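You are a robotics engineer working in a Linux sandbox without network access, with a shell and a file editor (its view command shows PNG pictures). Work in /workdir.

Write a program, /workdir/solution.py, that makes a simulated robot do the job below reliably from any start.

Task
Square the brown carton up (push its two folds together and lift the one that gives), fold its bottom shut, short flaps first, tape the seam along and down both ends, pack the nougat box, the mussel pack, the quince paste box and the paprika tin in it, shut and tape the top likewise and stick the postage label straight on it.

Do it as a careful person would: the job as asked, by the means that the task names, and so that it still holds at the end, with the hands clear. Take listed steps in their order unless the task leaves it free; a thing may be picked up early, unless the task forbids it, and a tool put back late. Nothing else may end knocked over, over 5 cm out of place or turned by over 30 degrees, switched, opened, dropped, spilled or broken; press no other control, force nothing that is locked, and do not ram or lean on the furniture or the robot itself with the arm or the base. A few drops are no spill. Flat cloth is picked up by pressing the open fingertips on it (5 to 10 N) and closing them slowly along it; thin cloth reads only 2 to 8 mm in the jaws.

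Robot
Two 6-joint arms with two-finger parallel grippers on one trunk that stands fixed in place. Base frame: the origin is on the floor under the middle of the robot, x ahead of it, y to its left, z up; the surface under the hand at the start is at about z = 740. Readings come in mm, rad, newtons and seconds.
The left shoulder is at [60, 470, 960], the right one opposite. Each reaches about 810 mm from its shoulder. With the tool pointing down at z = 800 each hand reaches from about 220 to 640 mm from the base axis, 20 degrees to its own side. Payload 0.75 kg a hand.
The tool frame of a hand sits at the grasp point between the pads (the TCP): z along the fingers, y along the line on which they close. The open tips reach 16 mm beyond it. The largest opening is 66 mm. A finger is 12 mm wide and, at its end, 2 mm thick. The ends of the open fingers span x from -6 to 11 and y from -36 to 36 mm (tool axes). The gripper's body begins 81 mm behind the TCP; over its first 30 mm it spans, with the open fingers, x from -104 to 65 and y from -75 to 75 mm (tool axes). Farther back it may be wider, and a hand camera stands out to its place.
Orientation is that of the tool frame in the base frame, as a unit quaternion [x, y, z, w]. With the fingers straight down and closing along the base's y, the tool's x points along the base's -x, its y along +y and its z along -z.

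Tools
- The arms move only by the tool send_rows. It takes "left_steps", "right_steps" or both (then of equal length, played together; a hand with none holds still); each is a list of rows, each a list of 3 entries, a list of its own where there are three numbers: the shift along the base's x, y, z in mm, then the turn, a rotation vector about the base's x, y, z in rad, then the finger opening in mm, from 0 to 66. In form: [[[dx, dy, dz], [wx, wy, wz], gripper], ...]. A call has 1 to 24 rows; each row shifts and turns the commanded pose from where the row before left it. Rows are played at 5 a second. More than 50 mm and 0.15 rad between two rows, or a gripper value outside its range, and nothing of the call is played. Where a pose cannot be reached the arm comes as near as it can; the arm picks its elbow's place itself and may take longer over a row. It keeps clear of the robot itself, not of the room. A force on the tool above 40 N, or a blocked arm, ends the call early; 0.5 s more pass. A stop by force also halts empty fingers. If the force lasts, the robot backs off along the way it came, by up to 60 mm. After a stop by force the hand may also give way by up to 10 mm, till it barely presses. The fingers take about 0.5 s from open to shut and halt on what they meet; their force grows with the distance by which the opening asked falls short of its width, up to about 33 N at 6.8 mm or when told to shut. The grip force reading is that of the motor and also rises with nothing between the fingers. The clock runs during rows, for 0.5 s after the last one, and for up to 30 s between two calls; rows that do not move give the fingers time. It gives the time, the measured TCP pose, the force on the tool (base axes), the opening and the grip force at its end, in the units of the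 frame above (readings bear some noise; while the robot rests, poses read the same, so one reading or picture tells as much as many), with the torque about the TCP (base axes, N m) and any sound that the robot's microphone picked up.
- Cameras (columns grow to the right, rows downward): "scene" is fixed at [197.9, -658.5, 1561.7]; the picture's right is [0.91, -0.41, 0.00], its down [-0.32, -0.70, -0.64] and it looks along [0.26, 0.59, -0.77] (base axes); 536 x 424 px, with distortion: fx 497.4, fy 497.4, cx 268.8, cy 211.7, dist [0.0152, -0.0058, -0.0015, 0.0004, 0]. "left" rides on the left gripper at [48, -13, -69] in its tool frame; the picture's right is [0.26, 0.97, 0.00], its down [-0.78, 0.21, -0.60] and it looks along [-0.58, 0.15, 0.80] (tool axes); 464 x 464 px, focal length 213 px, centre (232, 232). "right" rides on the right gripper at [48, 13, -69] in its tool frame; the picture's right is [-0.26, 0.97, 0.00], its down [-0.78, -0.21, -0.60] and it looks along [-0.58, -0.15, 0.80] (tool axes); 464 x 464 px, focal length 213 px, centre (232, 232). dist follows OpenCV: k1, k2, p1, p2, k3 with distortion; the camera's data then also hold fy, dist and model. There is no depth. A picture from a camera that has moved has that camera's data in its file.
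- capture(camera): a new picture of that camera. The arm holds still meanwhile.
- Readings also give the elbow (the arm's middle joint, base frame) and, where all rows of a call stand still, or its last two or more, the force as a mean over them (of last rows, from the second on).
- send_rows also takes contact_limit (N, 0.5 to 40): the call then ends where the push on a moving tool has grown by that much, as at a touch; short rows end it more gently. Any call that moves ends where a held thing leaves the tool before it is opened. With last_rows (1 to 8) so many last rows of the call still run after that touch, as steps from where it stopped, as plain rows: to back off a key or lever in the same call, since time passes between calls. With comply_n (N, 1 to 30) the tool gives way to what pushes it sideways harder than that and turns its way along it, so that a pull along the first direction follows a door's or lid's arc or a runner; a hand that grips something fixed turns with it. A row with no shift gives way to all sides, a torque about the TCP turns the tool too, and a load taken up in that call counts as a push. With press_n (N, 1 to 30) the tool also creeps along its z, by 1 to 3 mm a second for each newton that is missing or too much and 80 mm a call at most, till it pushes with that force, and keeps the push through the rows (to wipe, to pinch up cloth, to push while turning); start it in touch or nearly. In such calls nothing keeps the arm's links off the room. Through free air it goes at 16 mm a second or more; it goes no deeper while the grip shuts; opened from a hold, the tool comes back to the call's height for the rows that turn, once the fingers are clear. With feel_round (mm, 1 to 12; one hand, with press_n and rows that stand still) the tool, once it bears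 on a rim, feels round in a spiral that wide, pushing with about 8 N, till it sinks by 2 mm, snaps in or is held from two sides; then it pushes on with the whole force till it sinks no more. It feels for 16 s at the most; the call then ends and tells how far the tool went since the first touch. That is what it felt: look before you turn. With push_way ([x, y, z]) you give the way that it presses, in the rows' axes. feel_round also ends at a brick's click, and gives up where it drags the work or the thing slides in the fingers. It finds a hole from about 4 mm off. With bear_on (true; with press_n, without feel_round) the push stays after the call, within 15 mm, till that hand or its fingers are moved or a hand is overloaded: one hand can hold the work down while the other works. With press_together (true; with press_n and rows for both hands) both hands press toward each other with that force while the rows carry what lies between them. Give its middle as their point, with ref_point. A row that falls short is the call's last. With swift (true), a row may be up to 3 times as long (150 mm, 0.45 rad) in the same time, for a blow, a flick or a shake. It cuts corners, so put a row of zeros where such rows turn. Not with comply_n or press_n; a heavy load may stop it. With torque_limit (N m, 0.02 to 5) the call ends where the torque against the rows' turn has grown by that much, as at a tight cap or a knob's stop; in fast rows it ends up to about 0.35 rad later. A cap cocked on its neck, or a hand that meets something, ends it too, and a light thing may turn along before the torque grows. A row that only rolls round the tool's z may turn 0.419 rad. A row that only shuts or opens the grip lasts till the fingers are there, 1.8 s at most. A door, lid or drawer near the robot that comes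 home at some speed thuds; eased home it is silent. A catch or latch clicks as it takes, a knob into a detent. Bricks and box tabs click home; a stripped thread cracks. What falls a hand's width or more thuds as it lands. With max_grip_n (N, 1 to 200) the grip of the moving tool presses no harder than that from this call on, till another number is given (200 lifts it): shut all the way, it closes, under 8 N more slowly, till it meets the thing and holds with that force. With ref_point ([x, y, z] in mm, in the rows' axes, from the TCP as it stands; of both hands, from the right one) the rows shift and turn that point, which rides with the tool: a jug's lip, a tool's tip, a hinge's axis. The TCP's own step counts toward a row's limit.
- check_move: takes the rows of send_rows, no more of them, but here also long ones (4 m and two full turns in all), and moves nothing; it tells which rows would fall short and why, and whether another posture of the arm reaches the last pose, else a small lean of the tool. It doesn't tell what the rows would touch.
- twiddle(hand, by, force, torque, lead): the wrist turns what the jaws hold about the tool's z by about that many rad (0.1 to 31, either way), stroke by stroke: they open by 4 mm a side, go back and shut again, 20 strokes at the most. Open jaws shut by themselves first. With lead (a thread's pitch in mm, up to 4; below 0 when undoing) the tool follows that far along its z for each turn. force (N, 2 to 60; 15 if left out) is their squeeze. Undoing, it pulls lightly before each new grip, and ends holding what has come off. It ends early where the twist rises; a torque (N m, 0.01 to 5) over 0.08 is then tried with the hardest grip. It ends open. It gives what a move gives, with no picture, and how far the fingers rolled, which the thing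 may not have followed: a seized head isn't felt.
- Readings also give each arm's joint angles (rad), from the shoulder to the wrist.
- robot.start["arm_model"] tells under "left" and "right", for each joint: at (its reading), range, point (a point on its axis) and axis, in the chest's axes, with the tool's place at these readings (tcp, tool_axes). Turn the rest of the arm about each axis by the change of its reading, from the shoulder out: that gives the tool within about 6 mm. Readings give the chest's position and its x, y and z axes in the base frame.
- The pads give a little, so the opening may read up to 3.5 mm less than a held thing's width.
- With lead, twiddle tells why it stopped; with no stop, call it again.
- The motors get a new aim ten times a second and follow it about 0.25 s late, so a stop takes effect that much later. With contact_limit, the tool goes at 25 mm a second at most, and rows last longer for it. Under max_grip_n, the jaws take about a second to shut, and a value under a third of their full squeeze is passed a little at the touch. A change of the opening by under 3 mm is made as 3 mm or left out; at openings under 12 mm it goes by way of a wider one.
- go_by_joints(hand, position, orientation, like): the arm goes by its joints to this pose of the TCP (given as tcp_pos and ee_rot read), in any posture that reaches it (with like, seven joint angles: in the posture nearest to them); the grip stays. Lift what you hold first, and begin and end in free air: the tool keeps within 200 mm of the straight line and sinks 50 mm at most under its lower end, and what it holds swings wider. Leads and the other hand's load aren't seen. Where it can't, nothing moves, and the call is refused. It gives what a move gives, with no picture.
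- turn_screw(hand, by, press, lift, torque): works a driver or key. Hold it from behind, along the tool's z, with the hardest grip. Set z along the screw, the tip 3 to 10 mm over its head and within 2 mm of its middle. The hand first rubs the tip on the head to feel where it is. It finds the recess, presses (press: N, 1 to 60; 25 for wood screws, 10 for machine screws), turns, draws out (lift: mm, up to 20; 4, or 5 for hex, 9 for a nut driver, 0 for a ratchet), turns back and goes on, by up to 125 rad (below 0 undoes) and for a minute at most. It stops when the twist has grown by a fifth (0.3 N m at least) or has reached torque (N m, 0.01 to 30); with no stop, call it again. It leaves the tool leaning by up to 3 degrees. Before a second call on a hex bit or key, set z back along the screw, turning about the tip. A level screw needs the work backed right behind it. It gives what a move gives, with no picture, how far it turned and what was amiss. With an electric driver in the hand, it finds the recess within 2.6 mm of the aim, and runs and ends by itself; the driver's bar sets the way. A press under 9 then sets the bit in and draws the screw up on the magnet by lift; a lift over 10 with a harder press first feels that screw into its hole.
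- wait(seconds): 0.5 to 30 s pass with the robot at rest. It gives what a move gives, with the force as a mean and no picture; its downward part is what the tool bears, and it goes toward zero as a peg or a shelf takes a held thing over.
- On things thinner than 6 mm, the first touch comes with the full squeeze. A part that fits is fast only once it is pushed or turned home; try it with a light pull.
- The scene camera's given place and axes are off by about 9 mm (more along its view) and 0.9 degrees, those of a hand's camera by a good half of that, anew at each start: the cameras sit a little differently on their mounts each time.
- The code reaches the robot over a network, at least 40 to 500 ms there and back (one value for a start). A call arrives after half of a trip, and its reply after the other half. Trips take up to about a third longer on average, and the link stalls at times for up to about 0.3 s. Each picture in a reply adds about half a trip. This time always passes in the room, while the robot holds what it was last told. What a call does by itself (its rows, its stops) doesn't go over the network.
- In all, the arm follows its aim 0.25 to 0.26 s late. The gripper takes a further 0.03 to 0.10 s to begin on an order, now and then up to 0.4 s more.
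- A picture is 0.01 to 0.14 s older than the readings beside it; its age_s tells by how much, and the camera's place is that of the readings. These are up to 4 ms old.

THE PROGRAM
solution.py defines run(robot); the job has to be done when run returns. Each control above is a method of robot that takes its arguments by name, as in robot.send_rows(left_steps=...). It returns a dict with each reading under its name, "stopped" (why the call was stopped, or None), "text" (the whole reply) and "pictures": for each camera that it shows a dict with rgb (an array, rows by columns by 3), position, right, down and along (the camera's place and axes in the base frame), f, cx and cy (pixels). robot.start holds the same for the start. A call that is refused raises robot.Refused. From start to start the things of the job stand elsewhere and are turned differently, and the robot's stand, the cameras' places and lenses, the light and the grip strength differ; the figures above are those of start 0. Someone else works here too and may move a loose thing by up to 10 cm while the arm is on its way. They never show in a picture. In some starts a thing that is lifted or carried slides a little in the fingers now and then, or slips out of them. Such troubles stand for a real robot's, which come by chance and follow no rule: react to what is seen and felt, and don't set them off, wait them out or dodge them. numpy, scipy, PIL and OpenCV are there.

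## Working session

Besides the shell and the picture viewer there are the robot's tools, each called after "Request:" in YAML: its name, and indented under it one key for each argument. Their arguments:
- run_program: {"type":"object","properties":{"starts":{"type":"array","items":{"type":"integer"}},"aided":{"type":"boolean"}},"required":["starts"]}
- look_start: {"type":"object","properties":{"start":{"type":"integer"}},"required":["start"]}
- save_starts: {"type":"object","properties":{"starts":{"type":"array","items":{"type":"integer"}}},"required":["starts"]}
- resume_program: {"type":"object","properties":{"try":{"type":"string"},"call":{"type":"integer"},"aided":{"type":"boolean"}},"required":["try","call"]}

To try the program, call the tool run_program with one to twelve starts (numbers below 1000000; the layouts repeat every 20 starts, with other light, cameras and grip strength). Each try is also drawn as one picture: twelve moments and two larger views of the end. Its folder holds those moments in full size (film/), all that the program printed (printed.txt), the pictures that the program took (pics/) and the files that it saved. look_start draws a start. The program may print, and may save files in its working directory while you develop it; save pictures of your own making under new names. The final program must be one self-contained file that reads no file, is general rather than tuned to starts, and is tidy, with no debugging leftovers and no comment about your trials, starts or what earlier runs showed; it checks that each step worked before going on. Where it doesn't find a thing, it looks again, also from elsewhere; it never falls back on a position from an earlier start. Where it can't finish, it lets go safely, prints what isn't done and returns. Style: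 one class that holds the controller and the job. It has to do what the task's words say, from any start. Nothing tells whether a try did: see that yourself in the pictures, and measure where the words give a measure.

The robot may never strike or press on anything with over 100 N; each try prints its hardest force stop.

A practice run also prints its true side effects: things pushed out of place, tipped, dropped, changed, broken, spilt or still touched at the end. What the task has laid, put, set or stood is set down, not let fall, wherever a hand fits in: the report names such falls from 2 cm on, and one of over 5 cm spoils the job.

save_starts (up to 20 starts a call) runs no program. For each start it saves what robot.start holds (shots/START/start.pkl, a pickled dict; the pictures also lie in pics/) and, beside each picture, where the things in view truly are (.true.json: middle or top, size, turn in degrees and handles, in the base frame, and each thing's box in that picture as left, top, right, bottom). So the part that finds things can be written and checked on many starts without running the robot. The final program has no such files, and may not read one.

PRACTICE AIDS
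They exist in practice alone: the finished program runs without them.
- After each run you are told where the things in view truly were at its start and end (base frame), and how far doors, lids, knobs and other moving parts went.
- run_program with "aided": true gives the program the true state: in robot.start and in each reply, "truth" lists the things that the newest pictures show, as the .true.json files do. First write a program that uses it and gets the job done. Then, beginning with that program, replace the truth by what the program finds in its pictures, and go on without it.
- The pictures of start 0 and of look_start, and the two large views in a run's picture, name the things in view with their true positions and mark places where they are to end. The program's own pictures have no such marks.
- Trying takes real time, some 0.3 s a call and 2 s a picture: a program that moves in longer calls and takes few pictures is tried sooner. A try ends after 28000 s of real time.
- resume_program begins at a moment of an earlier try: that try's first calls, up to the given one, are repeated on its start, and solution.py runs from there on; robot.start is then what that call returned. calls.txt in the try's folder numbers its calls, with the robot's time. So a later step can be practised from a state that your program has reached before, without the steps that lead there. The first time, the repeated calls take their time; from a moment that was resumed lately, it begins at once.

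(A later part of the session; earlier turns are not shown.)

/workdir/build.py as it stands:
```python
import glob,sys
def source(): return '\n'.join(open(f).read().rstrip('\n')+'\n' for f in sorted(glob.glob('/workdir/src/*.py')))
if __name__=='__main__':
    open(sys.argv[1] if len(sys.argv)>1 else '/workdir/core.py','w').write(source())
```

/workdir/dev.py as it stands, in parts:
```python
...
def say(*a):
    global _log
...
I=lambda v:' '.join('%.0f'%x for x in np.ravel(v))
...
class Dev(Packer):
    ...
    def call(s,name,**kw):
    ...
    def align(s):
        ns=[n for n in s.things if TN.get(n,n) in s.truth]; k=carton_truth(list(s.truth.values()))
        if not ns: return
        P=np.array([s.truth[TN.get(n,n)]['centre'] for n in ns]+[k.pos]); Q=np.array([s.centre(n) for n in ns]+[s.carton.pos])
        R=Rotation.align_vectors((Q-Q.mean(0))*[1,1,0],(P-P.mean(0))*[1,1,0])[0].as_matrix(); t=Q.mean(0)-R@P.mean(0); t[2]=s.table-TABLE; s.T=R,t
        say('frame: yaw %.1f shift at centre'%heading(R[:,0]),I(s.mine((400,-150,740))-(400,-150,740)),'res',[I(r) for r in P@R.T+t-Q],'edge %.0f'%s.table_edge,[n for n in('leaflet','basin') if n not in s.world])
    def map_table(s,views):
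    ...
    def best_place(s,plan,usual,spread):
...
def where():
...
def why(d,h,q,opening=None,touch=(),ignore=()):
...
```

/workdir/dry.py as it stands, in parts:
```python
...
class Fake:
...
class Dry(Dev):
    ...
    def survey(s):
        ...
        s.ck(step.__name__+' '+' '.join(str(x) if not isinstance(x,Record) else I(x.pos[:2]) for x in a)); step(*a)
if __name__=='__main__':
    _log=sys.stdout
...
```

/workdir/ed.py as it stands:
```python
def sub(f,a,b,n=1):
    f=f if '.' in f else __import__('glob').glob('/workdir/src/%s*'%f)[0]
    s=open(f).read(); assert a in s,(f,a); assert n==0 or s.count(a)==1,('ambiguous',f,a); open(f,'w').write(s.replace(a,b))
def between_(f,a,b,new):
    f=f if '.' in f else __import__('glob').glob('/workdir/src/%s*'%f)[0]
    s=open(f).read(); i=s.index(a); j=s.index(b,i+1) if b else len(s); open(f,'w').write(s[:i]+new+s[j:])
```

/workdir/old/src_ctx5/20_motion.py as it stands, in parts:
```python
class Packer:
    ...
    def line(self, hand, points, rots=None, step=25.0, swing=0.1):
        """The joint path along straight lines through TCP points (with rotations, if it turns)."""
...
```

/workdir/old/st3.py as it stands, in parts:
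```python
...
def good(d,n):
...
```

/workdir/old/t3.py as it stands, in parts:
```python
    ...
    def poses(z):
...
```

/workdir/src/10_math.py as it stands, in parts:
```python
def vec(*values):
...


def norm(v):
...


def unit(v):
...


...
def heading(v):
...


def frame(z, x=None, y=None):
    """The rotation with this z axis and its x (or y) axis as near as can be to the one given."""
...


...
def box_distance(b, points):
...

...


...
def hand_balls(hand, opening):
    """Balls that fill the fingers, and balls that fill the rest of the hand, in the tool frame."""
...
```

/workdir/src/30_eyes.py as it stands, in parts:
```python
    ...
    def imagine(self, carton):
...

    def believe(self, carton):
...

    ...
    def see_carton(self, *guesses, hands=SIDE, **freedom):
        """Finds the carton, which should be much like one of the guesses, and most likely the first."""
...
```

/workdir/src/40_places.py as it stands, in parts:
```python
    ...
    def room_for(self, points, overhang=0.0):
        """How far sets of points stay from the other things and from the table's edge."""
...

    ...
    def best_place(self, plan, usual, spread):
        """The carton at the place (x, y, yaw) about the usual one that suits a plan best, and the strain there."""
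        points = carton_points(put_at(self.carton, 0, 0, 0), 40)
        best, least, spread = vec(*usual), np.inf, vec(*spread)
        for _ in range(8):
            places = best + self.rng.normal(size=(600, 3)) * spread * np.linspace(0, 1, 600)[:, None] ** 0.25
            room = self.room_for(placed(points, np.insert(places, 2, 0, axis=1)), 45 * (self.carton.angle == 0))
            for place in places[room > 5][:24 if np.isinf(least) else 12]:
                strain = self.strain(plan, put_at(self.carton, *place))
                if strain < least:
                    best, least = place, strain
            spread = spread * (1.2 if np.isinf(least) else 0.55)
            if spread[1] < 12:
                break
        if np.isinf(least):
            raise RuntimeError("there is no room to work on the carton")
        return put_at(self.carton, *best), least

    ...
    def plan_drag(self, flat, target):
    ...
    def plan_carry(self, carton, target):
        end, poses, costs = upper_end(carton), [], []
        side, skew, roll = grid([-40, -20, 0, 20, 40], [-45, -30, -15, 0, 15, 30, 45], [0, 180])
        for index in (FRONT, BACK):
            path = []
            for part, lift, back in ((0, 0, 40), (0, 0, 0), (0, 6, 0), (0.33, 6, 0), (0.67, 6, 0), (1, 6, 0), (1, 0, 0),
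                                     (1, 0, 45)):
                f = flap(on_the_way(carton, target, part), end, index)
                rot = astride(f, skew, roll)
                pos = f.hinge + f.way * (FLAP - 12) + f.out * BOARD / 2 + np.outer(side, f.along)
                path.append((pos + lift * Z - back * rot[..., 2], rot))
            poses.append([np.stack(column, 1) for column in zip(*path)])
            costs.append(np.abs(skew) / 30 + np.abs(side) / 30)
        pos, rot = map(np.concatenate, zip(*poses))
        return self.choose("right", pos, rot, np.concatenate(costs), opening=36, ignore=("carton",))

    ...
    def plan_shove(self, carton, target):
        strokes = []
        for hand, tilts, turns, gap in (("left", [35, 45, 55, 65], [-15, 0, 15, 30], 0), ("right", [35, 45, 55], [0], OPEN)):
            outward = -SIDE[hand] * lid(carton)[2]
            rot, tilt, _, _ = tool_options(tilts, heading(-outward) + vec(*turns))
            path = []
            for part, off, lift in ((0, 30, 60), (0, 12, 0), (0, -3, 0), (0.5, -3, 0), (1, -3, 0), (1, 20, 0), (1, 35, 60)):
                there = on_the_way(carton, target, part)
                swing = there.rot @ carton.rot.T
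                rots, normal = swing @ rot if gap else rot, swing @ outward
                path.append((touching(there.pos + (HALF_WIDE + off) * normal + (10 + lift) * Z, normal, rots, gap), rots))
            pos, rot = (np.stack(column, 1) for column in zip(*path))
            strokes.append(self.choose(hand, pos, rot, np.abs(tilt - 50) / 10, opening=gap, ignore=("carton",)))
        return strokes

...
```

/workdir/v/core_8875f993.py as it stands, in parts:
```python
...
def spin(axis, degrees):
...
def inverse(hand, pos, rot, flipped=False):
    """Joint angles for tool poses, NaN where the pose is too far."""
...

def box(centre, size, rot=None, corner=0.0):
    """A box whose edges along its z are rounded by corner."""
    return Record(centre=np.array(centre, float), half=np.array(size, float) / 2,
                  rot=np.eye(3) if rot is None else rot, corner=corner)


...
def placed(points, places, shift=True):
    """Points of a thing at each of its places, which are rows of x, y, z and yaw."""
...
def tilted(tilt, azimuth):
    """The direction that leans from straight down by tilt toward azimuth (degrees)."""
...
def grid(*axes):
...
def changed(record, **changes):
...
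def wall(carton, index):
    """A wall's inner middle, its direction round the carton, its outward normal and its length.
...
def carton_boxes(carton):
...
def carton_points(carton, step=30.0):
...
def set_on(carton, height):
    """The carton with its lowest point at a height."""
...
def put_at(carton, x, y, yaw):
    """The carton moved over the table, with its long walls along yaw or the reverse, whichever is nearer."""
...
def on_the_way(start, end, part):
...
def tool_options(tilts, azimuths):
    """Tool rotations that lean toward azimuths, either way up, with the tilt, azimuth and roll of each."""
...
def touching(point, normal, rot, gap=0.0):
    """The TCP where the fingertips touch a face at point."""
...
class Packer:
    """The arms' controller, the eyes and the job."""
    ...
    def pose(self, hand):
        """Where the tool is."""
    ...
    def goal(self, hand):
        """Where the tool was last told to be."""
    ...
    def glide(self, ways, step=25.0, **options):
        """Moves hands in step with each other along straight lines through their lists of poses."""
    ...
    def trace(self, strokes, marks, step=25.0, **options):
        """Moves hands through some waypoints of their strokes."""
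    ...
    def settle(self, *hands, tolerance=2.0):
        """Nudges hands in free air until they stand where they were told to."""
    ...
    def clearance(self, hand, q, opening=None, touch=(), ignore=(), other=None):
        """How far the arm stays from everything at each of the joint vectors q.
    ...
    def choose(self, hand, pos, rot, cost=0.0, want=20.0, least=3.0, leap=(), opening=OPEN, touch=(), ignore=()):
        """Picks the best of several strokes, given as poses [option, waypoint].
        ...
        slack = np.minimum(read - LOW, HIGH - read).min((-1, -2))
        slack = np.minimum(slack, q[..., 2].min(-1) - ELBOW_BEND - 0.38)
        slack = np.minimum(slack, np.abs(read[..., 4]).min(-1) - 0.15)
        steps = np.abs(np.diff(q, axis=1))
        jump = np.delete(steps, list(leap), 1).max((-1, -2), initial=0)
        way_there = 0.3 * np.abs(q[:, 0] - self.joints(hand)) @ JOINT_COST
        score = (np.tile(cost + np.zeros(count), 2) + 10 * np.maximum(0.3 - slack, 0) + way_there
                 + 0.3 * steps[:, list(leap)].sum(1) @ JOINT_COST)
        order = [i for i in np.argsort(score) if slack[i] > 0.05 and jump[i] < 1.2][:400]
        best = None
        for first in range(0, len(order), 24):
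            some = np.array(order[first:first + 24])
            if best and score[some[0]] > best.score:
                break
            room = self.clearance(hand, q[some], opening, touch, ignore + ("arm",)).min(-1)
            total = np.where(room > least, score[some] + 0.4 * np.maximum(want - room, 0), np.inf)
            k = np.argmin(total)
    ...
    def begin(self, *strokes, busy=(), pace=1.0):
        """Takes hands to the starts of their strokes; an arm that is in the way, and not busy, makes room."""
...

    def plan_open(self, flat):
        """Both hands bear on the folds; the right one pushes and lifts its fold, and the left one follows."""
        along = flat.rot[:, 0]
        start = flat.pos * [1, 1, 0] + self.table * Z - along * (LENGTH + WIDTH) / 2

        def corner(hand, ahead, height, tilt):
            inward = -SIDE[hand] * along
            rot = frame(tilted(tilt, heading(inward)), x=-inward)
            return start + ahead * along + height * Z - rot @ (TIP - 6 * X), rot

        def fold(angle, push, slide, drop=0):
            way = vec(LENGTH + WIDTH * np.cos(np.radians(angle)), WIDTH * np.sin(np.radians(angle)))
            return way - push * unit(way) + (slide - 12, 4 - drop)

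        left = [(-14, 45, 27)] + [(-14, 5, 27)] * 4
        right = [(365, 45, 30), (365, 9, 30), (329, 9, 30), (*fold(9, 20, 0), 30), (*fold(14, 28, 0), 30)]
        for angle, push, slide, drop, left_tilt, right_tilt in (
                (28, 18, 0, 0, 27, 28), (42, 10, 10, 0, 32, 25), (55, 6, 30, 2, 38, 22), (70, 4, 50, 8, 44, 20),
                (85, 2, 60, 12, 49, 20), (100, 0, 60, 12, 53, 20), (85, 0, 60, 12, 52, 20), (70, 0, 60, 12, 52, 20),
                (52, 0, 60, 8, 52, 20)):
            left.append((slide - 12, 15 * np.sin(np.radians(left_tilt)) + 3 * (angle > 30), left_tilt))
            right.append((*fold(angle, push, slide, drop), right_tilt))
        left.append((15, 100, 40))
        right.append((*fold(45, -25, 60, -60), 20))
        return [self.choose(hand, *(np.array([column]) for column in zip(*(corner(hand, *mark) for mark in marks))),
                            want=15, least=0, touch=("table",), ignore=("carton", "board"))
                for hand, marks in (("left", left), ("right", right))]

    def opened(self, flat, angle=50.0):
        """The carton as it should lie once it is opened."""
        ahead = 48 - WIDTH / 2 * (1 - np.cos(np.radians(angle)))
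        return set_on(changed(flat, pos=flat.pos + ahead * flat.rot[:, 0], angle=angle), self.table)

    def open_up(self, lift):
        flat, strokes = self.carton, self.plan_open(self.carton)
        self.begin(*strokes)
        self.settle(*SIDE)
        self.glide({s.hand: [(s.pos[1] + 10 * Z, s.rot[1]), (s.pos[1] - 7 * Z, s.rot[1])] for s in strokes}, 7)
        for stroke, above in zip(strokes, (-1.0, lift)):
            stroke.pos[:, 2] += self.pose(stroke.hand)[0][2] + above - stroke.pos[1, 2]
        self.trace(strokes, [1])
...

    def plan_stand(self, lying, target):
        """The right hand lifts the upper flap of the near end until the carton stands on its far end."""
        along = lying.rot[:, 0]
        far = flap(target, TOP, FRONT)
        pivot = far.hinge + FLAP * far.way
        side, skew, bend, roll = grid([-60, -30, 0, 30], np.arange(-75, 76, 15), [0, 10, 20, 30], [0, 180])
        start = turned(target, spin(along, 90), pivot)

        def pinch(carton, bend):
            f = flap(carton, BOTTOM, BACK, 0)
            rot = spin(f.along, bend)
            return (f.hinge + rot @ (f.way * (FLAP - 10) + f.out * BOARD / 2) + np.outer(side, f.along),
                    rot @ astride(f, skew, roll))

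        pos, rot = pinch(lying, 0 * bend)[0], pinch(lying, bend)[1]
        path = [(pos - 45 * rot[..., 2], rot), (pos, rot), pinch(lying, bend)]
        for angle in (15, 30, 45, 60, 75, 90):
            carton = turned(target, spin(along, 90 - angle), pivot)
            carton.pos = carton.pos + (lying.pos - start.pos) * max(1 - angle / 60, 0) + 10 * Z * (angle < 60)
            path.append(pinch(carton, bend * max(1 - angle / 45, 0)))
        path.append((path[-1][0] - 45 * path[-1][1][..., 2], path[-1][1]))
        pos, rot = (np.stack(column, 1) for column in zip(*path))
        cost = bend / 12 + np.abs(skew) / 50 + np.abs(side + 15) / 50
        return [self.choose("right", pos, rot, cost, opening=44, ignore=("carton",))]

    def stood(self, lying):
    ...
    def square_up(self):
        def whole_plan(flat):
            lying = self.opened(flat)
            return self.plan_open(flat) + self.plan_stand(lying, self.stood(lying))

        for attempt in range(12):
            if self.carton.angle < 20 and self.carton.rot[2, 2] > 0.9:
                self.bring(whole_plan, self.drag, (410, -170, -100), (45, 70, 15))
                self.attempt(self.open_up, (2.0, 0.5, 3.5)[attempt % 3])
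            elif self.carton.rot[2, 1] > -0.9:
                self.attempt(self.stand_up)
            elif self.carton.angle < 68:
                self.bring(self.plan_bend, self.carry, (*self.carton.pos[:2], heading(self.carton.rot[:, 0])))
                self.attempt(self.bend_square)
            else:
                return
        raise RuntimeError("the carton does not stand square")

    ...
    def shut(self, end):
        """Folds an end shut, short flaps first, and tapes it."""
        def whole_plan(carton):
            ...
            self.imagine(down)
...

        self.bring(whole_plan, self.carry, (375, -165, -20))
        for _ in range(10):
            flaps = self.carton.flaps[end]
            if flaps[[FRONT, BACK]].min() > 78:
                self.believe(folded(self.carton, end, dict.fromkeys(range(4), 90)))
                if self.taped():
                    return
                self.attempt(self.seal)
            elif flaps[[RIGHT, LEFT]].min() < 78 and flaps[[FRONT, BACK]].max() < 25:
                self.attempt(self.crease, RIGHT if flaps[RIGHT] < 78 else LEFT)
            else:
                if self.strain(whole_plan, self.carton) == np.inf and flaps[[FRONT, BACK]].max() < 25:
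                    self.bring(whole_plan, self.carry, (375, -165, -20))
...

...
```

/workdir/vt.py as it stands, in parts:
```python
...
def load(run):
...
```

```bash
cd /workdir; cat >> dev.py <<'EOF'
def choose_dev(s,hand,pos,rot,cost=0.0,want=20.0,least=3.0,leap=(),opening=OPEN,touch=(),ignore=()):
    talk=getattr(s,'talk',True) and not any(f.name in('strain','meeting_spot','peek') for f in traceback.extract_stack()[-6:]) or getattr(s,'talk',0)==2
    try: b=Packer.choose(s,hand,pos,rot,cost,want,least,leap,opening,touch,ignore)
    except RuntimeError:
        if talk:
            try: b=Packer.choose(s,hand,pos,rot,cost,want,-200,leap,opening,touch,ignore); say('   no option',hand,sys._getframe(1).f_code.co_name,why(s,hand,b.q,opening,touch,ignore))
            except RuntimeError:
                P,R=np.broadcast_arrays(np.asarray(pos,float)[...,None],rot); q=np.concatenate([inverse(hand,P[...,0],R,f) for f in(0,1)]); r=q-s.offset[hand]
                say('   no option',hand,sys._getframe(1).f_code.co_name,'of',len(q),'reach',(q[...,2]>ELBOW_BEND+.43).sum(0),'limits',((np.minimum(r-LOW,HIGH-r).min(-1)>.05)&(np.abs(r[...,4])>.2)&(q[...,2]>ELBOW_BEND+.43)).sum(0))
        raise
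    if talk and s.clearance(hand,b.q,opening,touch,ignore+('arm',)).min()<min(want,10)-5: say('   tight',hand,sys._getframe(1).f_code.co_name,why(s,hand,b.q,opening,touch,ignore))
    return b
Dev.choose=choose_dev
EOF
export OMP_NUM_THREADS=1 OPENBLAS_NUM_THREADS=1; timeout 500 python3 dry.py 0 2>&1 | cut -c1-200
```

```text
######## layout 0
== looking over the table t 0
== squaring the carton up t 6
  place 399 -279 -56 strain 11.2 now 447 -271 55 strain inf (2 s)
CK drag 399 -279 t 6 cpu 2
   no option left plan_drag stand -19 @3 (14 -64 -91); paprika tin 0 @1 (14 -64 -91)
   no option left plan_drag paprika tin -0 @2 (9 12 -64); quince paste box 6 @1 (16 12 -40)
   no option left plan_drag paprika tin -7 @1 (-45 0 -120); board of goods 17 @1 (-11 -7 -15)
GAVE UP the carton cannot be moved there @ reach_toward:1451 < drag:1466 < bring:1441 < square_up:1674
Stopped, as the carton cannot be moved there. Not done: squaring the carton up, shutting and taping its bottom, turning it over, packing it, shutting and taping its top, sticking the label on.
end t 13 calls 8 cpu 2
```

```bash
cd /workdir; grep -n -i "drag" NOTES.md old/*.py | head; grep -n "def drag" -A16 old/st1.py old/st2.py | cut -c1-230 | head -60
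```

```text
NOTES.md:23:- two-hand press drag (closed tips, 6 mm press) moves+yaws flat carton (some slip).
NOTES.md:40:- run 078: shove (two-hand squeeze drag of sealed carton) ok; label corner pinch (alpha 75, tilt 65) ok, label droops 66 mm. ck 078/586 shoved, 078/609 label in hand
```

```bash
cd /workdir; cat > t8.py <<'EOF'
exec(open('/workdir/dry.py').read().replace("__name__=='__main__'","0"))
_log=sys.stdout
for n in map(int,sys.argv[1:]):
    d=Dry(Fake(n)); d.layout=n; d.t0=0; d.survey(); d.talk=False
    def whole_plan(flat):
        lying = d.opened(flat)
        return d.plan_open(flat) + d.plan_stand(lying, d.stood(lying))
    say('layout',n,'edge %.0f'%d.table_edge,end=' ') if 0 else None
    try: k,l=d.best_place(whole_plan,(410,-170,-100),(45,70,15))
    except RuntimeError as e: say(n,e); continue
    out=[]
    for part in (1,.6,.35,0):
        try: S=d.plan_drag(d.carton,on_the_way(d.carton,k,part)); out.append('%.1f'%sum(s.strain for s in S))
        except RuntimeError as e: out.append('-')
    say('     layout',n,'drag',out,'parts',['%.1f'%s.strain for s in (d.imagine(k),whole_plan(k))[1]])
EOF
export OMP_NUM_THREADS=1 OPENBLAS_NUM_THREADS=1
(python3 t8.py 0 1 2 3 4 5 6 7 8 9 > v/m0.txt 2>&1 &  python3 t8.py 10 11 12 13 14 15 16 17 18 19 > v/m1.txt 2>&1; wait); cat v/m0.txt v/m1.txt | paste - - | cut -c1-220
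```

```text
  place 399 -279 -56 strain 11.2 now 447 -271 55 strain inf (2 s)	     layout 0 drag ['-', '-', '-', '-'] parts ['3.0', '4.9', '0.9']
  place 362 -241 -85 strain 8.0 now 513 -230 -73 strain inf (1 s)	     layout 1 drag ['5.6', '5.3', '5.3', '4.2'] parts ['4.5', '0.0', '2.6']
  place 428 -182 84 strain 11.0 now 466 -179 -75 strain inf (1 s)	     layout 2 drag ['2.1', '1.9', '1.8', '1.7'] parts ['6.9', '1.4', '2.6']
  place 409 -263 -85 strain 11.9 now 466 -211 80 strain inf (1 s)	     layout 3 drag ['5.3', '4.6', '4.3', '4.1'] parts ['2.1', '6.0', '1.8']
4 there is no room to work on the carton	5 there is no room to work on the carton
  place 431 -144 86 strain 2.8 now 435 -197 -90 strain inf (1 s)	     layout 6 drag ['2.3', '2.3', '2.3', '2.3'] parts ['1.0', '0.0', '1.8']
  place 359 -241 -82 strain 6.0 now 396 -245 -86 strain inf (1 s)	     layout 7 drag ['2.4', '2.4', '2.4', '2.4'] parts ['2.2', '0.0', '1.8']
  place 438 -179 86 strain 8.1 now 439 -189 68 strain inf (1 s)	     layout 8 drag ['3.6', '3.3', '3.3', '3.3'] parts ['6.3', '0.0', '1.8']
  place 381 -182 -88 strain 5.1 now 403 -204 -67 strain inf (1 s)	     layout 9 drag ['1.2', '1.2', '1.2', '1.2'] parts ['2.1', '0.2', '2.8']
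10 there is no room to work on the carton	11 there is no room to work on the carton
  place 419 -240 88 strain 4.2 now 506 -223 -55 strain inf (1 s)	     layout 12 drag ['3.0', '3.0', '3.0', '3.0'] parts ['2.4', '0.0', '1.8']
13 there is no room to work on the carton	  place 354 -163 86 strain 9.5 now 369 -139 76 strain inf (1 s)
     layout 14 drag ['1.2', '1.2', '1.2', '1.2'] parts ['0.5', '0.0', '8.9']	  place 395 -178 -87 strain 12.0 now 460 -158 69 strain inf (1 s)
     layout 15 drag ['3.0', '3.0', '2.9', '2.7'] parts ['0.7', '6.0', '1.8']	16 there is no room to work on the carton
17 there is no room to work on the carton	18 there is no room to work on the carton
  place 363 -295 -83 strain 4.6 now 440 -319 85 strain inf (2 s)	     layout 19 drag ['-', '6.8', '6.5', '6.5'] parts ['2.0', '0.0', '1.8']
```

```bash
cd /workdir; cat > t8.py <<'EOF'
exec(open('/workdir/dry.py').read().replace("__name__=='__main__'","0"))
from collections import Counter
_log=sys.stdout
def probe(s,hand,pos,rot,cost=0.0,want=20.0,least=3.0,leap=(),opening=OPEN,touch=(),ignore=()):
    try: b=Packer.choose(s,hand,pos,rot,cost,want,least,leap,opening,touch,ignore); s.res.append('ok'); return b
    except RuntimeError: pass
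    try: b=Packer.choose(s,hand,pos,rot,cost,want,-200,leap,opening,touch,ignore); w=why(s,hand,b.q,opening,touch,ignore).split(';')[0]; s.res.append(w.split()[0]+'@'+w.split('@')[1].split()[0])
    except RuntimeError:
        P,R=np.broadcast_arrays(np.asarray(pos,float)[...,None],rot); q=np.concatenate([inverse(hand,P[...,0],R,f) for f in(0,1)]); r=q-s.offset[hand]
        reach=(q[...,2]>ELBOW_BEND+.43).all(1); s.res.append('reach' if not reach.any() else 'sing' if not (reach&(np.abs(r[...,4])>.2).all(1)).any() else 'limit')
    return Record(strain=0)
Dry.choose=probe
for n in map(int,sys.argv[1:]):
    d=Dry(Fake(n)); d.layout=n; d.t0=0; d.survey(); C=[Counter() for _ in range(4)]; m=0; good=[]
    for _ in range(6000):
        p=d.rng.uniform((260,-420,-135),(520,-100,-35)); k=put_at(changed(d.carton,rot=spin(Z,-85)),*p)
        if d.room_for(carton_points(k,60),45)<4: continue
        d.res=[]; d.imagine(k); d.plan_open(k); l=d.opened(k); d.plan_stand(l,d.stood(l)); m+=1
        for c,r in zip(C,d.res): c[r]+=1
        if set(d.res)=={'ok'}: good.append(I(p))
        if m==300: break
    say('layout',n,'edge %.0f'%d.table_edge,'n',m,'good',len(good),good[:3])
    for c,t in zip(C,'LRS'): say('    ',t,dict(c.most_common(7)))
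EOF
export OMP_NUM_THREADS=1 OPENBLAS_NUM_THREADS=1
(python3 t8.py 4 5 10 11 > v/m0.txt 2>&1 &  python3 t8.py 13 16 17 18 > v/m1.txt 2>&1; wait); cat v/m0.txt v/m1.txt | cut -c1-220
cat > topview.py <<'EOF'
def topview(worlds,out,cols=4,sc=.42):
    ims=[]
    for title,w in worlds:
        im=np.full((int(800*sc),int(1300*sc),3),255,np.uint8); P=lambda p:np.round(np.stack([(450-p[...,1])*sc,(850-p[...,0])*sc],-1)).astype(np.int32)
        for x in range(100,900,100): cv2.line(im,tuple(P(vec(x,450)).tolist()),tuple(P(vec(x,-850)).tolist()),(230,230,230))
        for y in range(-800,500,100): cv2.line(im,tuple(P(vec(50,y)).tolist()),tuple(P(vec(850,y)).tolist()),(230,230,230) if y else (150,150,150))
        for n,b in w.items():
            if n=='table': continue
            c=np.array(list(itertools.product((-1,1),repeat=3)))*b.half@b.rot.T+b.centre
            cv2.polylines(im,[cv2.convexHull(P(c))],True,(0,90,200) if 'carton' in n else (0,0,255) if 'papr' in n else (0,150,0) if n in('feeder','label') else (0,0,0))
        cv2.putText(im,str(title),(5,15),0,.5,(0,0,0)); ims.append(im)
    while len(ims)%cols: ims.append(ims[0]*0)
    cv2.imwrite(out,np.vstack([np.hstack(ims[i:i+cols]) for i in range(0,len(ims),cols)]))
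EOF
python3 - <<'EOF'
exec(open('/workdir/dev.py').read()); exec(open('/workdir/topview.py').read())
W=[]
for n in (0,4,5,10,11,13,16,17,18):
    m=pickle.load(open('v/map%d.pkl'%n,'rb')); m['world']['edge']=box((m['table_edge'],0,740),(1,2000,1)); W.append((n,m['world']))
topview(W,'v/a.png',3)
EOF
```

```text
layout 4 edge 200 n 300 good 0 []
     L {'reach': 63, 'limit': 50, 'sing': 45, 'paprika@1': 32, 'ok': 29, 'quince@10': 13, 'stand@1': 12}
     R {'ok': 137, 'gun@1': 119, 'sing': 25, 'reach': 8, 'gun@2': 7, 'stand@1': 3, 'limit': 1}
     S {'ok': 246, 'stand@1': 54}
layout 5 edge 196 n 300 good 4 ['419 -277 -55', '435 -283 -51', '403 -286 -54']
     L {'reach': 155, 'limit': 58, 'feeder@1': 26, 'sing': 26, 'stand@1': 6, 'ok': 5, 'feeder@10': 5}
     R {'gun@1': 164, 'ok': 90, 'reach': 27, 'stand@1': 13, 'gun@2': 6}
     S {'ok': 294, 'stand@1': 6}
layout 10 edge 162 n 300 good 0 []
     L {'reach': 263, 'limit': 23, 'sing': 6, 'nougat@10': 6, 'stand@1': 2}
     R {'gun@1': 149, 'ok': 124, 'stand@1': 15, 'reach': 7, 'gun@2': 5}
     S {'ok': 268, 'stand@1': 26, 'stand@0': 6}
layout 11 edge 307 n 75 good 0 []
     L {'feeder@8': 19, 'reach': 14, 'feeder@1': 14, 'limit': 9, 'ok': 8, 'feeder@7': 6, 'sing': 4}
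     R {'gun@1': 37, 'reach': 19, 'ok': 18, 'gun@2': 1}
     S {'ok': 75}
layout 13 edge 200 n 300 good 7 ['417 -255 -52', '406 -229 -49', '444 -276 -55']
     L {'reach': 116, 'limit': 52, 'sing': 36, 'ok': 19, 'quince@1': 16, 'paprika@1': 14, 'paprika@10': 10}
     R {'ok': 145, 'gun@1': 109, 'reach': 28, 'stand@1': 10, 'gun@2': 5, 'sing': 3}
     S {'ok': 296, 'stand@1': 4}
layout 16 edge 256 n 300 good 0 []
     L {'reach': 220, 'limit': 44, 'feeder@7': 11, 'sing': 10, 'feeder@1': 7, 'feeder@8': 4, 'feeder@6': 3}
     R {'ok': 129, 'gun@1': 110, 'reach': 58, 'gun@2': 3}
     S {'ok': 299, 'stand@0': 1}
layout 17 edge 255 n 300 good 5 ['354 -235 -82', '406 -229 -49', '353 -238 -85']
     L {'reach': 97, 'sing': 50, 'limit': 36, 'paprika@1': 28, 'ok': 27, 'paprika@10': 21, 'paprika@6': 14}
     R {'ok': 154, 'gun@1': 101, 'reach': 39, 'gun@2': 4, 'sing': 2}
     S {'ok': 284, 'stand@1': 16}
layout 18 edge 242 n 300 good 3 ['417 -255 -52', '435 -283 -51', '403 -286 -54']
     L {'reach': 174, 'limit': 57, 'feeder@1': 21, 'sing': 19, 'ok': 7, 'feeder@9': 5, 'stand@1': 4}
     R {'ok': 142, 'gun@1': 111, 'reach': 45, 'stand@1': 2}
     S {'ok': 298, 'stand@0': 1, 'stand@1': 1}
```

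View /workdir/v/a.png

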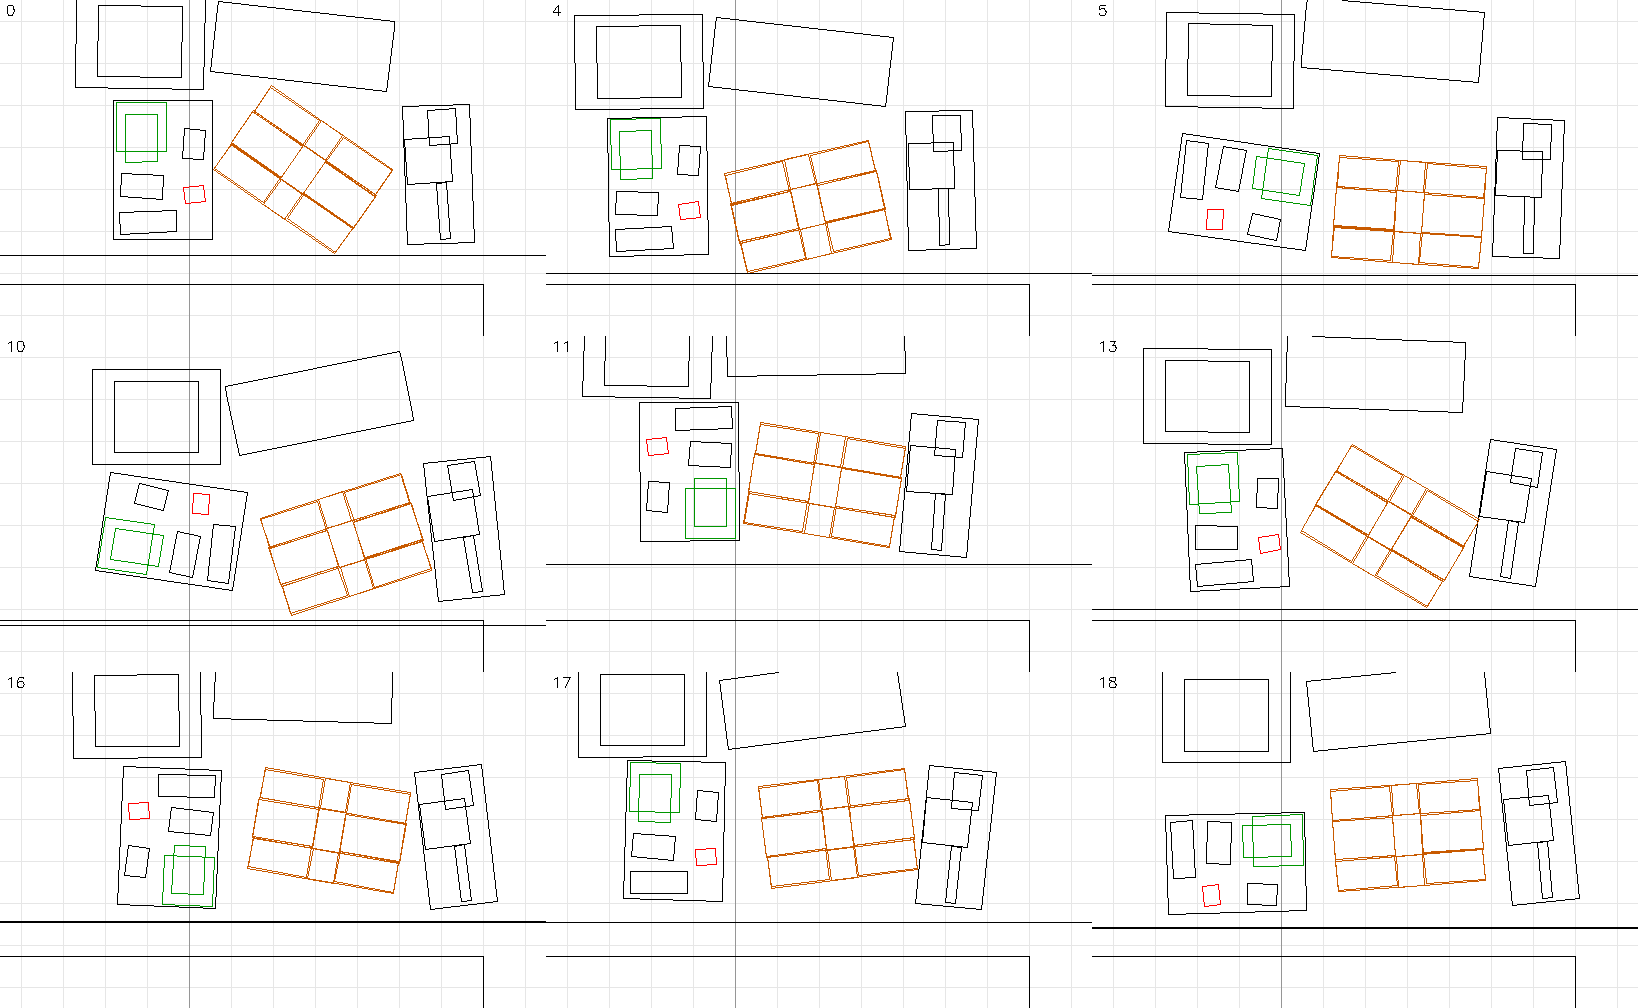

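```bash
cd /workdir; python3 - <<'EOF'
from ed import *
between_('50','    def plan_open','    def plan_stand','''    def plan_open(self, flat):
        """The left tips stop one fold and later its wall; a pad of the right hand pushes the other fold and lifts it."""
        along = flat.rot[:, 0]
        fold = flat.pos * [1, 1, 0] + self.table * Z - ((LENGTH + WIDTH) / 2 + 10) * along
        rot, tilt, azimuth, _ = tool_options([27, 35, 45, 55], heading(along) + vec(-45, -30, -15, 0, 15, 30, 45))
        low = touching(fold - 2 * along, -along, rot) + touching(np.zeros(3), Z, rot) + rot @ TIP
        early, late, roll = grid([18, 24], [25, 35, 45], [0, 180])
        left, right, room = [], [], 50.0

        def pad(ahead, height, part):
            tool = frame(tilted(early + part * (late - early), heading(-along)), y=along)
            right.append((fold + ahead * along + height * Z - tool @ (TIP + OPEN / 2 * Y), tool @ spin(Z, roll)))

        for ahead, height in ((377, 45), (377, 0), (341, 0)):
            left.append(low + height * Z)
            pad(ahead, height, 0)
        for angle, push, drop, climb in ((9, 20, 0, 0), (14, 28, 0, 0), (28, 18, 0, 0), (42, 10, 2, 0), (55, 6, 4, 0),
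                                         (70, 4, 8, 22), (85, 2, 10, 42), (100, 0, 10, 58), (85, 0, 10, 58), (70, 0, 10, 58),
                                         (52, -4, 8, 58)):
            carton = self.opened(flat, angle)
            side = wall(carton, LEFT)
            point = side.middle + BOARD * side.out + (WIDTH / 2 - climb) * side.along
            left.append(touching(point, side.out, rot) if climb else low + 2 * Z * (angle > 30))
            room = np.minimum(room, body_room("left", left[-1], rot, carton_boxes(carton).values()))
            way = vec(LENGTH + WIDTH * np.cos(np.radians(angle)), WIDTH * np.sin(np.radians(angle)))
            pad(*(way - push * unit(way) + (2, -drop)), np.clip((angle - 14) / 50, 0, 1))
        left.append(left[-1] + 70 * Z - 30 * along)
        pad(LENGTH + 135, 185, 1)
        cost = np.where(room > 2, tilt / 30 + np.abs(azimuth - heading(along)) / 25 + np.maximum(10 - room, 0) / 4, np.inf)
        limits = dict(want=12, least=0, touch=("table", "board"), ignore=("carton",))
        return [self.choose("left", np.stack(left, 1), rot[:, None], cost, opening=0, **limits),
                self.choose("right", *(np.stack(column, 1) for column in zip(*right)), np.abs(late - 35) / 15, **limits)]

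    def opened(self, flat, angle=54.0):
        """The carton as it should lie once it is opened."""
        back = 10 + WIDTH / 2 * (1 - np.cos(np.radians(angle)))
        return set_on(changed(flat, pos=flat.pos - back * flat.rot[:, 0], angle=angle), self.table)

    def open_up(self, lift):
        flat, strokes = self.carton, self.plan_open(self.carton)
        self.begin(*strokes)
        self.settle(*SIDE)
        self.glide({s.hand: [(s.pos[1] + 10 * Z, s.rot[1]), (s.pos[1] - 7 * Z, s.rot[1])] for s in strokes}, 7)
        for stroke, above in zip(strokes, (-1.0, lift)):
            stroke.pos[:, 2] += self.pose(stroke.hand)[0][2] + above - stroke.pos[1, 2]
        self.trace(strokes, [1])
        self.settle("right", tolerance=0.8)
        self.trace(strokes, [2, 3, 4], 5)
        self.trace(strokes, [5], 7)
        if norm(self.pose("right")[0] - self.goal("right")[0]) > 20:
            self.trace(strokes, [3, 2, 1, 0], 10)
            raise RuntimeError("the carton did not open")
        self.trace(strokes, range(6, 11), 7)
        self.call("wait", seconds=3)
        self.trace(strokes, range(11, 14), 7)
        self.believe(self.opened(flat))
        self.trace(strokes, [14])
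        self.see_carton(shear=30)

''')
open('src/10_math.py','a').write('''

def body_room(hand, pos, rot, boxes):
    """How far a hand, without its fingers, stays from some boxes at each of its poses."""
    body = hand_balls(hand, 0)[1]
    centres = pos[..., None, :] + body[:, :3] @ np.swapaxes(rot, -1, -2)
    return np.min([(box_distance(b, centres) - body[:, 3]).min(-1) for b in boxes], 0)
''')
sub('20','if slack[i] > 0.05 and jump[i] < 1.2]','if slack[i] > 0.05 and jump[i] < 1.2 and score[i] < np.inf]')
EOF
sed -i 's/m==300/m==200/' t8.py
export OMP_NUM_THREADS=1 OPENBLAS_NUM_THREADS=1
(python3 t8.py 0 4 5 10 11 > v/m0.txt 2>&1 &  python3 t8.py 13 16 17 18 > v/m1.txt 2>&1; wait); cat v/m0.txt v/m1.txt | cut -c1-220
```

```text
layout 0 edge 242 n 200 good 56 ['457 -256 -42', '354 -286 -81', '417 -255 -52']
     L {'ok': 69, 'paprika@1': 40, 'reach': 31, 'limit': 22, 'paprika@6': 14, 'stand@1': 7, 'quince@1': 6}
     R {'ok': 150, 'gun@1': 44, 'reach': 6}
     S {'ok': 200}
layout 4 edge 200 n 200 good 87 ['368 -185 -64', '367 -158 -72', '385 -160 -75']
     L {'ok': 108, 'quince@1': 26, 'limit': 14, 'paprika@1': 11, 'stand@1': 11, 'paprika@6': 6, 'board@1': 5}
     R {'ok': 157, 'sing': 20, 'gun@1': 19, 'leaflet@1': 2, 'reach': 2}
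     S {'ok': 199, 'reach': 1}
layout 5 edge 196 n 200 good 36 ['474 -287 -52', '354 -286 -81', '415 -306 -61']
     L {'ok': 51, 'feeder@1': 50, 'reach': 34, 'feeder@6': 19, 'limit': 15, 'feeder@8': 9, 'label@1': 8}
     R {'ok': 139, 'gun@1': 56, 'reach': 5}
     S {'ok': 200}
layout 10 edge 162 n 200 good 18 ['397 -348 -57', '393 -358 -57', '407 -359 -58']
     L {'reach': 54, 'limit': 37, 'nougat@1': 35, 'ok': 24, 'paprika@1': 13, 'sing': 12, 'stand@1': 8}
     R {'ok': 155, 'gun@1': 45}
     S {'ok': 200}
layout 11 edge 307 n 75 good 3 ['460 -209 -46', '465 -202 -49', '482 -208 -55']
     L {'feeder@1': 40, 'ok': 19, 'feeder@6': 9, 'feeder@8': 3, 'reach': 2, 'limit': 1, 'label@8': 1}
     R {'ok': 35, 'gun@1': 23, 'reach': 16, 'sing': 1}
     S {'ok': 75}
layout 13 edge 200 n 200 good 73 ['353 -237 -103', '389 -251 -56', '457 -256 -42']
     L {'ok': 90, 'limit': 27, 'quince@1': 22, 'reach': 16, 'paprika@1': 12, 'quince@6': 11, 'stand@1': 7}
     R {'ok': 163, 'gun@1': 24, 'reach': 8, 'sing': 5}
     S {'ok': 200}
layout 16 edge 256 n 200 good 5 ['397 -348 -57', '438 -302 -44', '437 -331 -51']
     L {'feeder@1': 73, 'reach': 59, 'limit': 21, 'feeder@6': 12, 'label@1': 8, 'sing': 7, 'ok': 7}
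     R {'ok': 162, 'gun@1': 20, 'reach': 18}
     S {'ok': 200}
layout 17 edge 255 n 200 good 76 ['457 -256 -42', '445 -238 -52', '446 -213 -74']
     L {'ok': 97, 'paprika@1': 23, 'paprika@6': 17, 'limit': 17, 'reach': 15, 'quince@1': 12, 'quince@6': 6}
     R {'ok': 165, 'gun@1': 21, 'reach': 13, 'sing': 1}
     S {'ok': 200}
layout 18 edge 242 n 200 good 45 ['457 -256 -42', '474 -287 -52', '435 -318 -64']
     L {'ok': 62, 'reach': 35, 'feeder@1': 30, 'limit': 23, 'feeder@6': 14, 'feeder@8': 13, 'stand@1': 8}
     R {'ok': 162, 'gun@1': 27, 'reach': 11}
     S {'ok': 200}
```

```bash
cd /workdir; python3 - <<'EOF'
from ed import *
sub('50','''        rot, tilt, azimuth, _ = tool_options([27, 35, 45, 55], heading(along) + vec(-45, -30, -15, 0, 15, 30, 45))
''','''        rot, tilt, azimuth, roll = tool_options([12, 20, 27, 35, 45, 55], heading(along) + np.arange(-60, 61, 15))
        raised = frame(tilted(np.maximum(tilt, 33), azimuth), x=-Z) @ spin(Z, roll)
''')
sub('50','left.append(low + height * Z)','left.append((low + height * Z, rot))')
sub('50','''            left.append(touching(point, side.out, rot) if climb else low + 2 * Z * (angle > 30))
            room = np.minimum(room, body_room("left", left[-1], rot, carton_boxes(carton).values()))''','''            left.append((touching(point, side.out, raised), raised) if climb else (low + 2 * Z * (angle > 30), rot))
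            room = np.minimum(room, body_room("left", *left[-1], carton_boxes(carton).values()))''')
sub('50','left.append(left[-1] + 70 * Z - 30 * along)','left.append((left[-1][0] + 70 * Z - 30 * along, raised))')
sub('50','''        cost = np.where(room > 2, tilt / 30 + np.abs(azimuth - heading(along)) / 25 + np.maximum(10 - room, 0) / 4, np.inf)
''','''        cost = np.abs(tilt - 25) / 25 + np.abs(azimuth - heading(along)) / 25 + np.maximum(10 - room, 0) / 4
''')
sub('50','''[self.choose("left", np.stack(left, 1), rot[:, None], cost, opening=0, **limits),
                self.choose("right", *(np.stack(column, 1) for column in zip(*right)), np.abs(late - 35) / 15, **limits)]''','''[self.choose("left", *stacked(left), np.where(room > 2, cost, np.inf), opening=0, **limits),
                self.choose("right", *stacked(right), np.abs(late - 35) / 15, **limits)]''')
sub('10','def box(centre','''def stacked(path):
    """Turns a list of waypoints, each with the poses of all options, into poses [option, waypoint]."""
    return [np.stack(column, 1) for column in zip(*path)]


def box(centre''')
import glob,re
for f in glob.glob('src/[4-8]*.py'):
    s=open(f).read()
    s=s.replace('(np.stack(column, 1) for column in zip(*path))','stacked(path)').replace('[np.stack(column, 1) for column in zip(*path)]','stacked(path)')
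    open(f,'w').write(s)
between_('40','        for _ in range(8):\n            places','        if np.isinf(least):','''        for _ in range(10):
            places = best + self.rng.normal(size=(900, 3)) * spread * np.linspace(0, 1, 900)[:, None] ** 0.25
            room = self.room_for(placed(points, np.insert(places, 2, 0, axis=1)), 45 * (self.carton.angle == 0))
            for place in places[room > 5][:40 if np.isinf(least) else 16]:
                strain = self.strain(plan, put_at(self.carton, *place))
                if strain < least:
                    best, least = place, strain
            spread = spread * (1.05 if np.isinf(least) else 0.6)
            if spread[1] < 10:
                break
''')
sub('50','(410, -170, -100), (45, 70, 15))','(420, -230, -75), (45, 70, 20))')
EOF
export OMP_NUM_THREADS=1 OPENBLAS_NUM_THREADS=1
(python3 t8.py 10 11 > v/m0.txt 2>&1 &  python3 t8.py 16 5 > v/m1.txt 2>&1; wait); cat v/m0.txt v/m1.txt | cut -c1-220;  timeout 500 python3 dry.py 6 2>&1 | cut -c1-200
```

```text
layout 10 edge 162 n 200 good 22 ['397 -348 -57', '393 -358 -57', '407 -359 -58']
     L {'reach': 53, 'limit': 38, 'nougat@1': 31, 'ok': 28, 'paprika@1': 13, 'sing': 12, 'stand@1': 8}
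     R {'ok': 155, 'gun@1': 45}
     S {'ok': 200}
layout 11 edge 307 n 75 good 3 ['460 -209 -46', '465 -202 -49', '482 -208 -55']
     L {'feeder@1': 23, 'ok': 19, 'feeder@8': 16, 'feeder@6': 13, 'reach': 2, 'limit': 1, 'label@8': 1}
     R {'ok': 35, 'gun@1': 23, 'reach': 16, 'sing': 1}
     S {'ok': 75}
layout 16 edge 256 n 200 good 15 ['397 -348 -57', '415 -306 -61', '444 -276 -55']
     L {'feeder@1': 59, 'reach': 57, 'limit': 24, 'ok': 18, 'feeder@6': 15, 'label@1': 6, 'feeder@8': 6}
     R {'ok': 162, 'gun@1': 20, 'reach': 18}
     S {'ok': 200}
layout 5 edge 196 n 200 good 43 ['474 -287 -52', '354 -286 -81', '342 -299 -86']
     L {'ok': 58, 'feeder@1': 50, 'reach': 29, 'feeder@6': 21, 'limit': 20, 'feeder@8': 10, 'sing': 5}
     R {'ok': 139, 'gun@1': 56, 'reach': 5}
     S {'ok': 200}
######## layout 6
== looking over the table t 0
== squaring the carton up t 7
  place 397 -194 -85 strain 1.9 now 435 -197 -90 strain 6.0 (7 s)
CK drag 397 -194 t 7 cpu 7
CK open_up 2.0 t 26 cpu 7
CK stand_up  t 65 cpu 7
  place 384 -167 87 strain 0.7 now 393 -154 -85 strain 0.8 (2 s)
CK bend_square  t 89 cpu 9
== shutting and taping its bottom t 127
  place 409 -175 -28 strain 8.1 now 393 -154 -85 strain inf (8 s)
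CK carry 409 -175 t 127 cpu 18
CK crease 1 t 153 cpu 18
   tight right plan_crease carton flap 02 5 @5 (-24 64 -91); carton flap 00 9 @9 (51 13 -84)
CK crease 3 t 187 cpu 18
CK seal  t 226 cpu 18
== turning it over t 351
CK roll_over  t 351 cpu 19
== packing it t 401
  place 396 -173 -11 strain 25.6 now 409 -175 -28 strain inf (5 s)
CK carry 396 -173 t 401 cpu 24
CK spread  t 419 cpu 24
CK pack_good nougat box t 451 cpu 24
   no option left plan_move of 800 reach [448 544 576 544 512   0   0   0   0] limits [384 432 448 432 416   0   0   0   0]
   no option right plan_move of 800 reach [  0   0   0   0   0 800 800 800 800] limits [  0   0   0   0   0 668 696 712 720]
CK pack_good nougat box t 475 cpu 28
   no option left plan_move of 800 reach [800 800 800 800 800   0   0   0   0] limits [480 480 512 480 480   0   0   0   0]
CK pack_good mussel pack t 512 cpu 28
   no option left plan_move of 800 reach [800 800 800 800 800   0   0   0   0] limits [640 640 640 640 640   0   0   0   0]
   no option right plan_move of 800 reach [  0   0   0   0   0 800 800 800 800] limits [  0   0   0   0   0 720 728 740 684]
   tight left plan_move label 1 @2 (16 45 -40); carton flap 12 13 @6 (51 -13 -84)
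   tight left plan_move label 1 @2 (16 45 -40); carton flap 12 13 @6 (51 -13 -84)
CK pack_good mussel pack t 536 cpu 31
   no option left plan_move of 800 reach [800 800 800 800 800   0   0   0   0] limits [480 480 512 480 480   0   0   0   0]
CK pack_good quince paste box t 580 cpu 31
   no option left plan_move of 200 reach [200 200 200 200 200   0   0   0   0] limits [100 120 120 120 100   0   0   0   0]
   no option right plan_move of 200 reach [  0   0   0   0   0 200 200 200 200] limits [  0   0   0   0   0 128 140 140 140]
CK pack_good quince paste box t 604 cpu 32
   no option left plan_move of 200 reach [200 200 200 200 200   0   0   0   0] limits [120 120 120 120 120   0   0   0   0]
   tight right plan_move mussel pack 3 @8 (6 -33 6); nougat box 5 @8 (4 31 15)
   tight right plan_move mussel pack 3 @8 (6 -33 6); nougat box 5 @8 (4 31 15)
   tight right plan_move mussel pack 3 @8 (6 -33 6); nougat box 5 @8 (4 31 15)
CK pack_good paprika tin t 639 cpu 33
   no option left plan_move of 200 reach [200 200 200 200 200   0   0   0   0] limits [160 160 160 160 160   0   0   0   0]
   no option right plan_move of 200 reach [  0   0   0   0   0 200 200 200 200] limits [  0   0   0   0   0 140 140 140 152]
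CK pack_good paprika tin t 663 cpu 34
   no option left plan_move of 200 reach [200 200 200 200 200   0   0   0   0] limits [160 160 160 160 160   0   0   0   0]
== shutting and taping its top t 704
  place 400 -166 -26 strain 1.2 now 396 -173 -11 strain inf (7 s)
CK carry 400 -166 t 704 cpu 41
CK crease 1 t 725 cpu 41
CK crease 3 t 766 cpu 41
CK seal  t 801 cpu 41
== sticking the label on t 932
  place 416 -59 15 strain 1.4 now 400 -166 -26 strain inf (1 s)
CK shove 416 -59 t 932 cpu 43
CK lay_label  t 964 cpu 43
   no option right plan_label of 48 reach [16  8  0  0  0 20 24 24 24 20 20 20 20 16] limits [12  4  0  0  0 20 22 22 22 20 20 20 20 16]
   no option right plan_label of 48 reach [16  8  0  0  0 20 24 24 24 20 20 20 20 16] limits [12  4  0  0  0 20 22 22 22 20 20 20 20 16]
CK smooth  t 1002 cpu 43
end t 1052 calls 501 cpu 43
```

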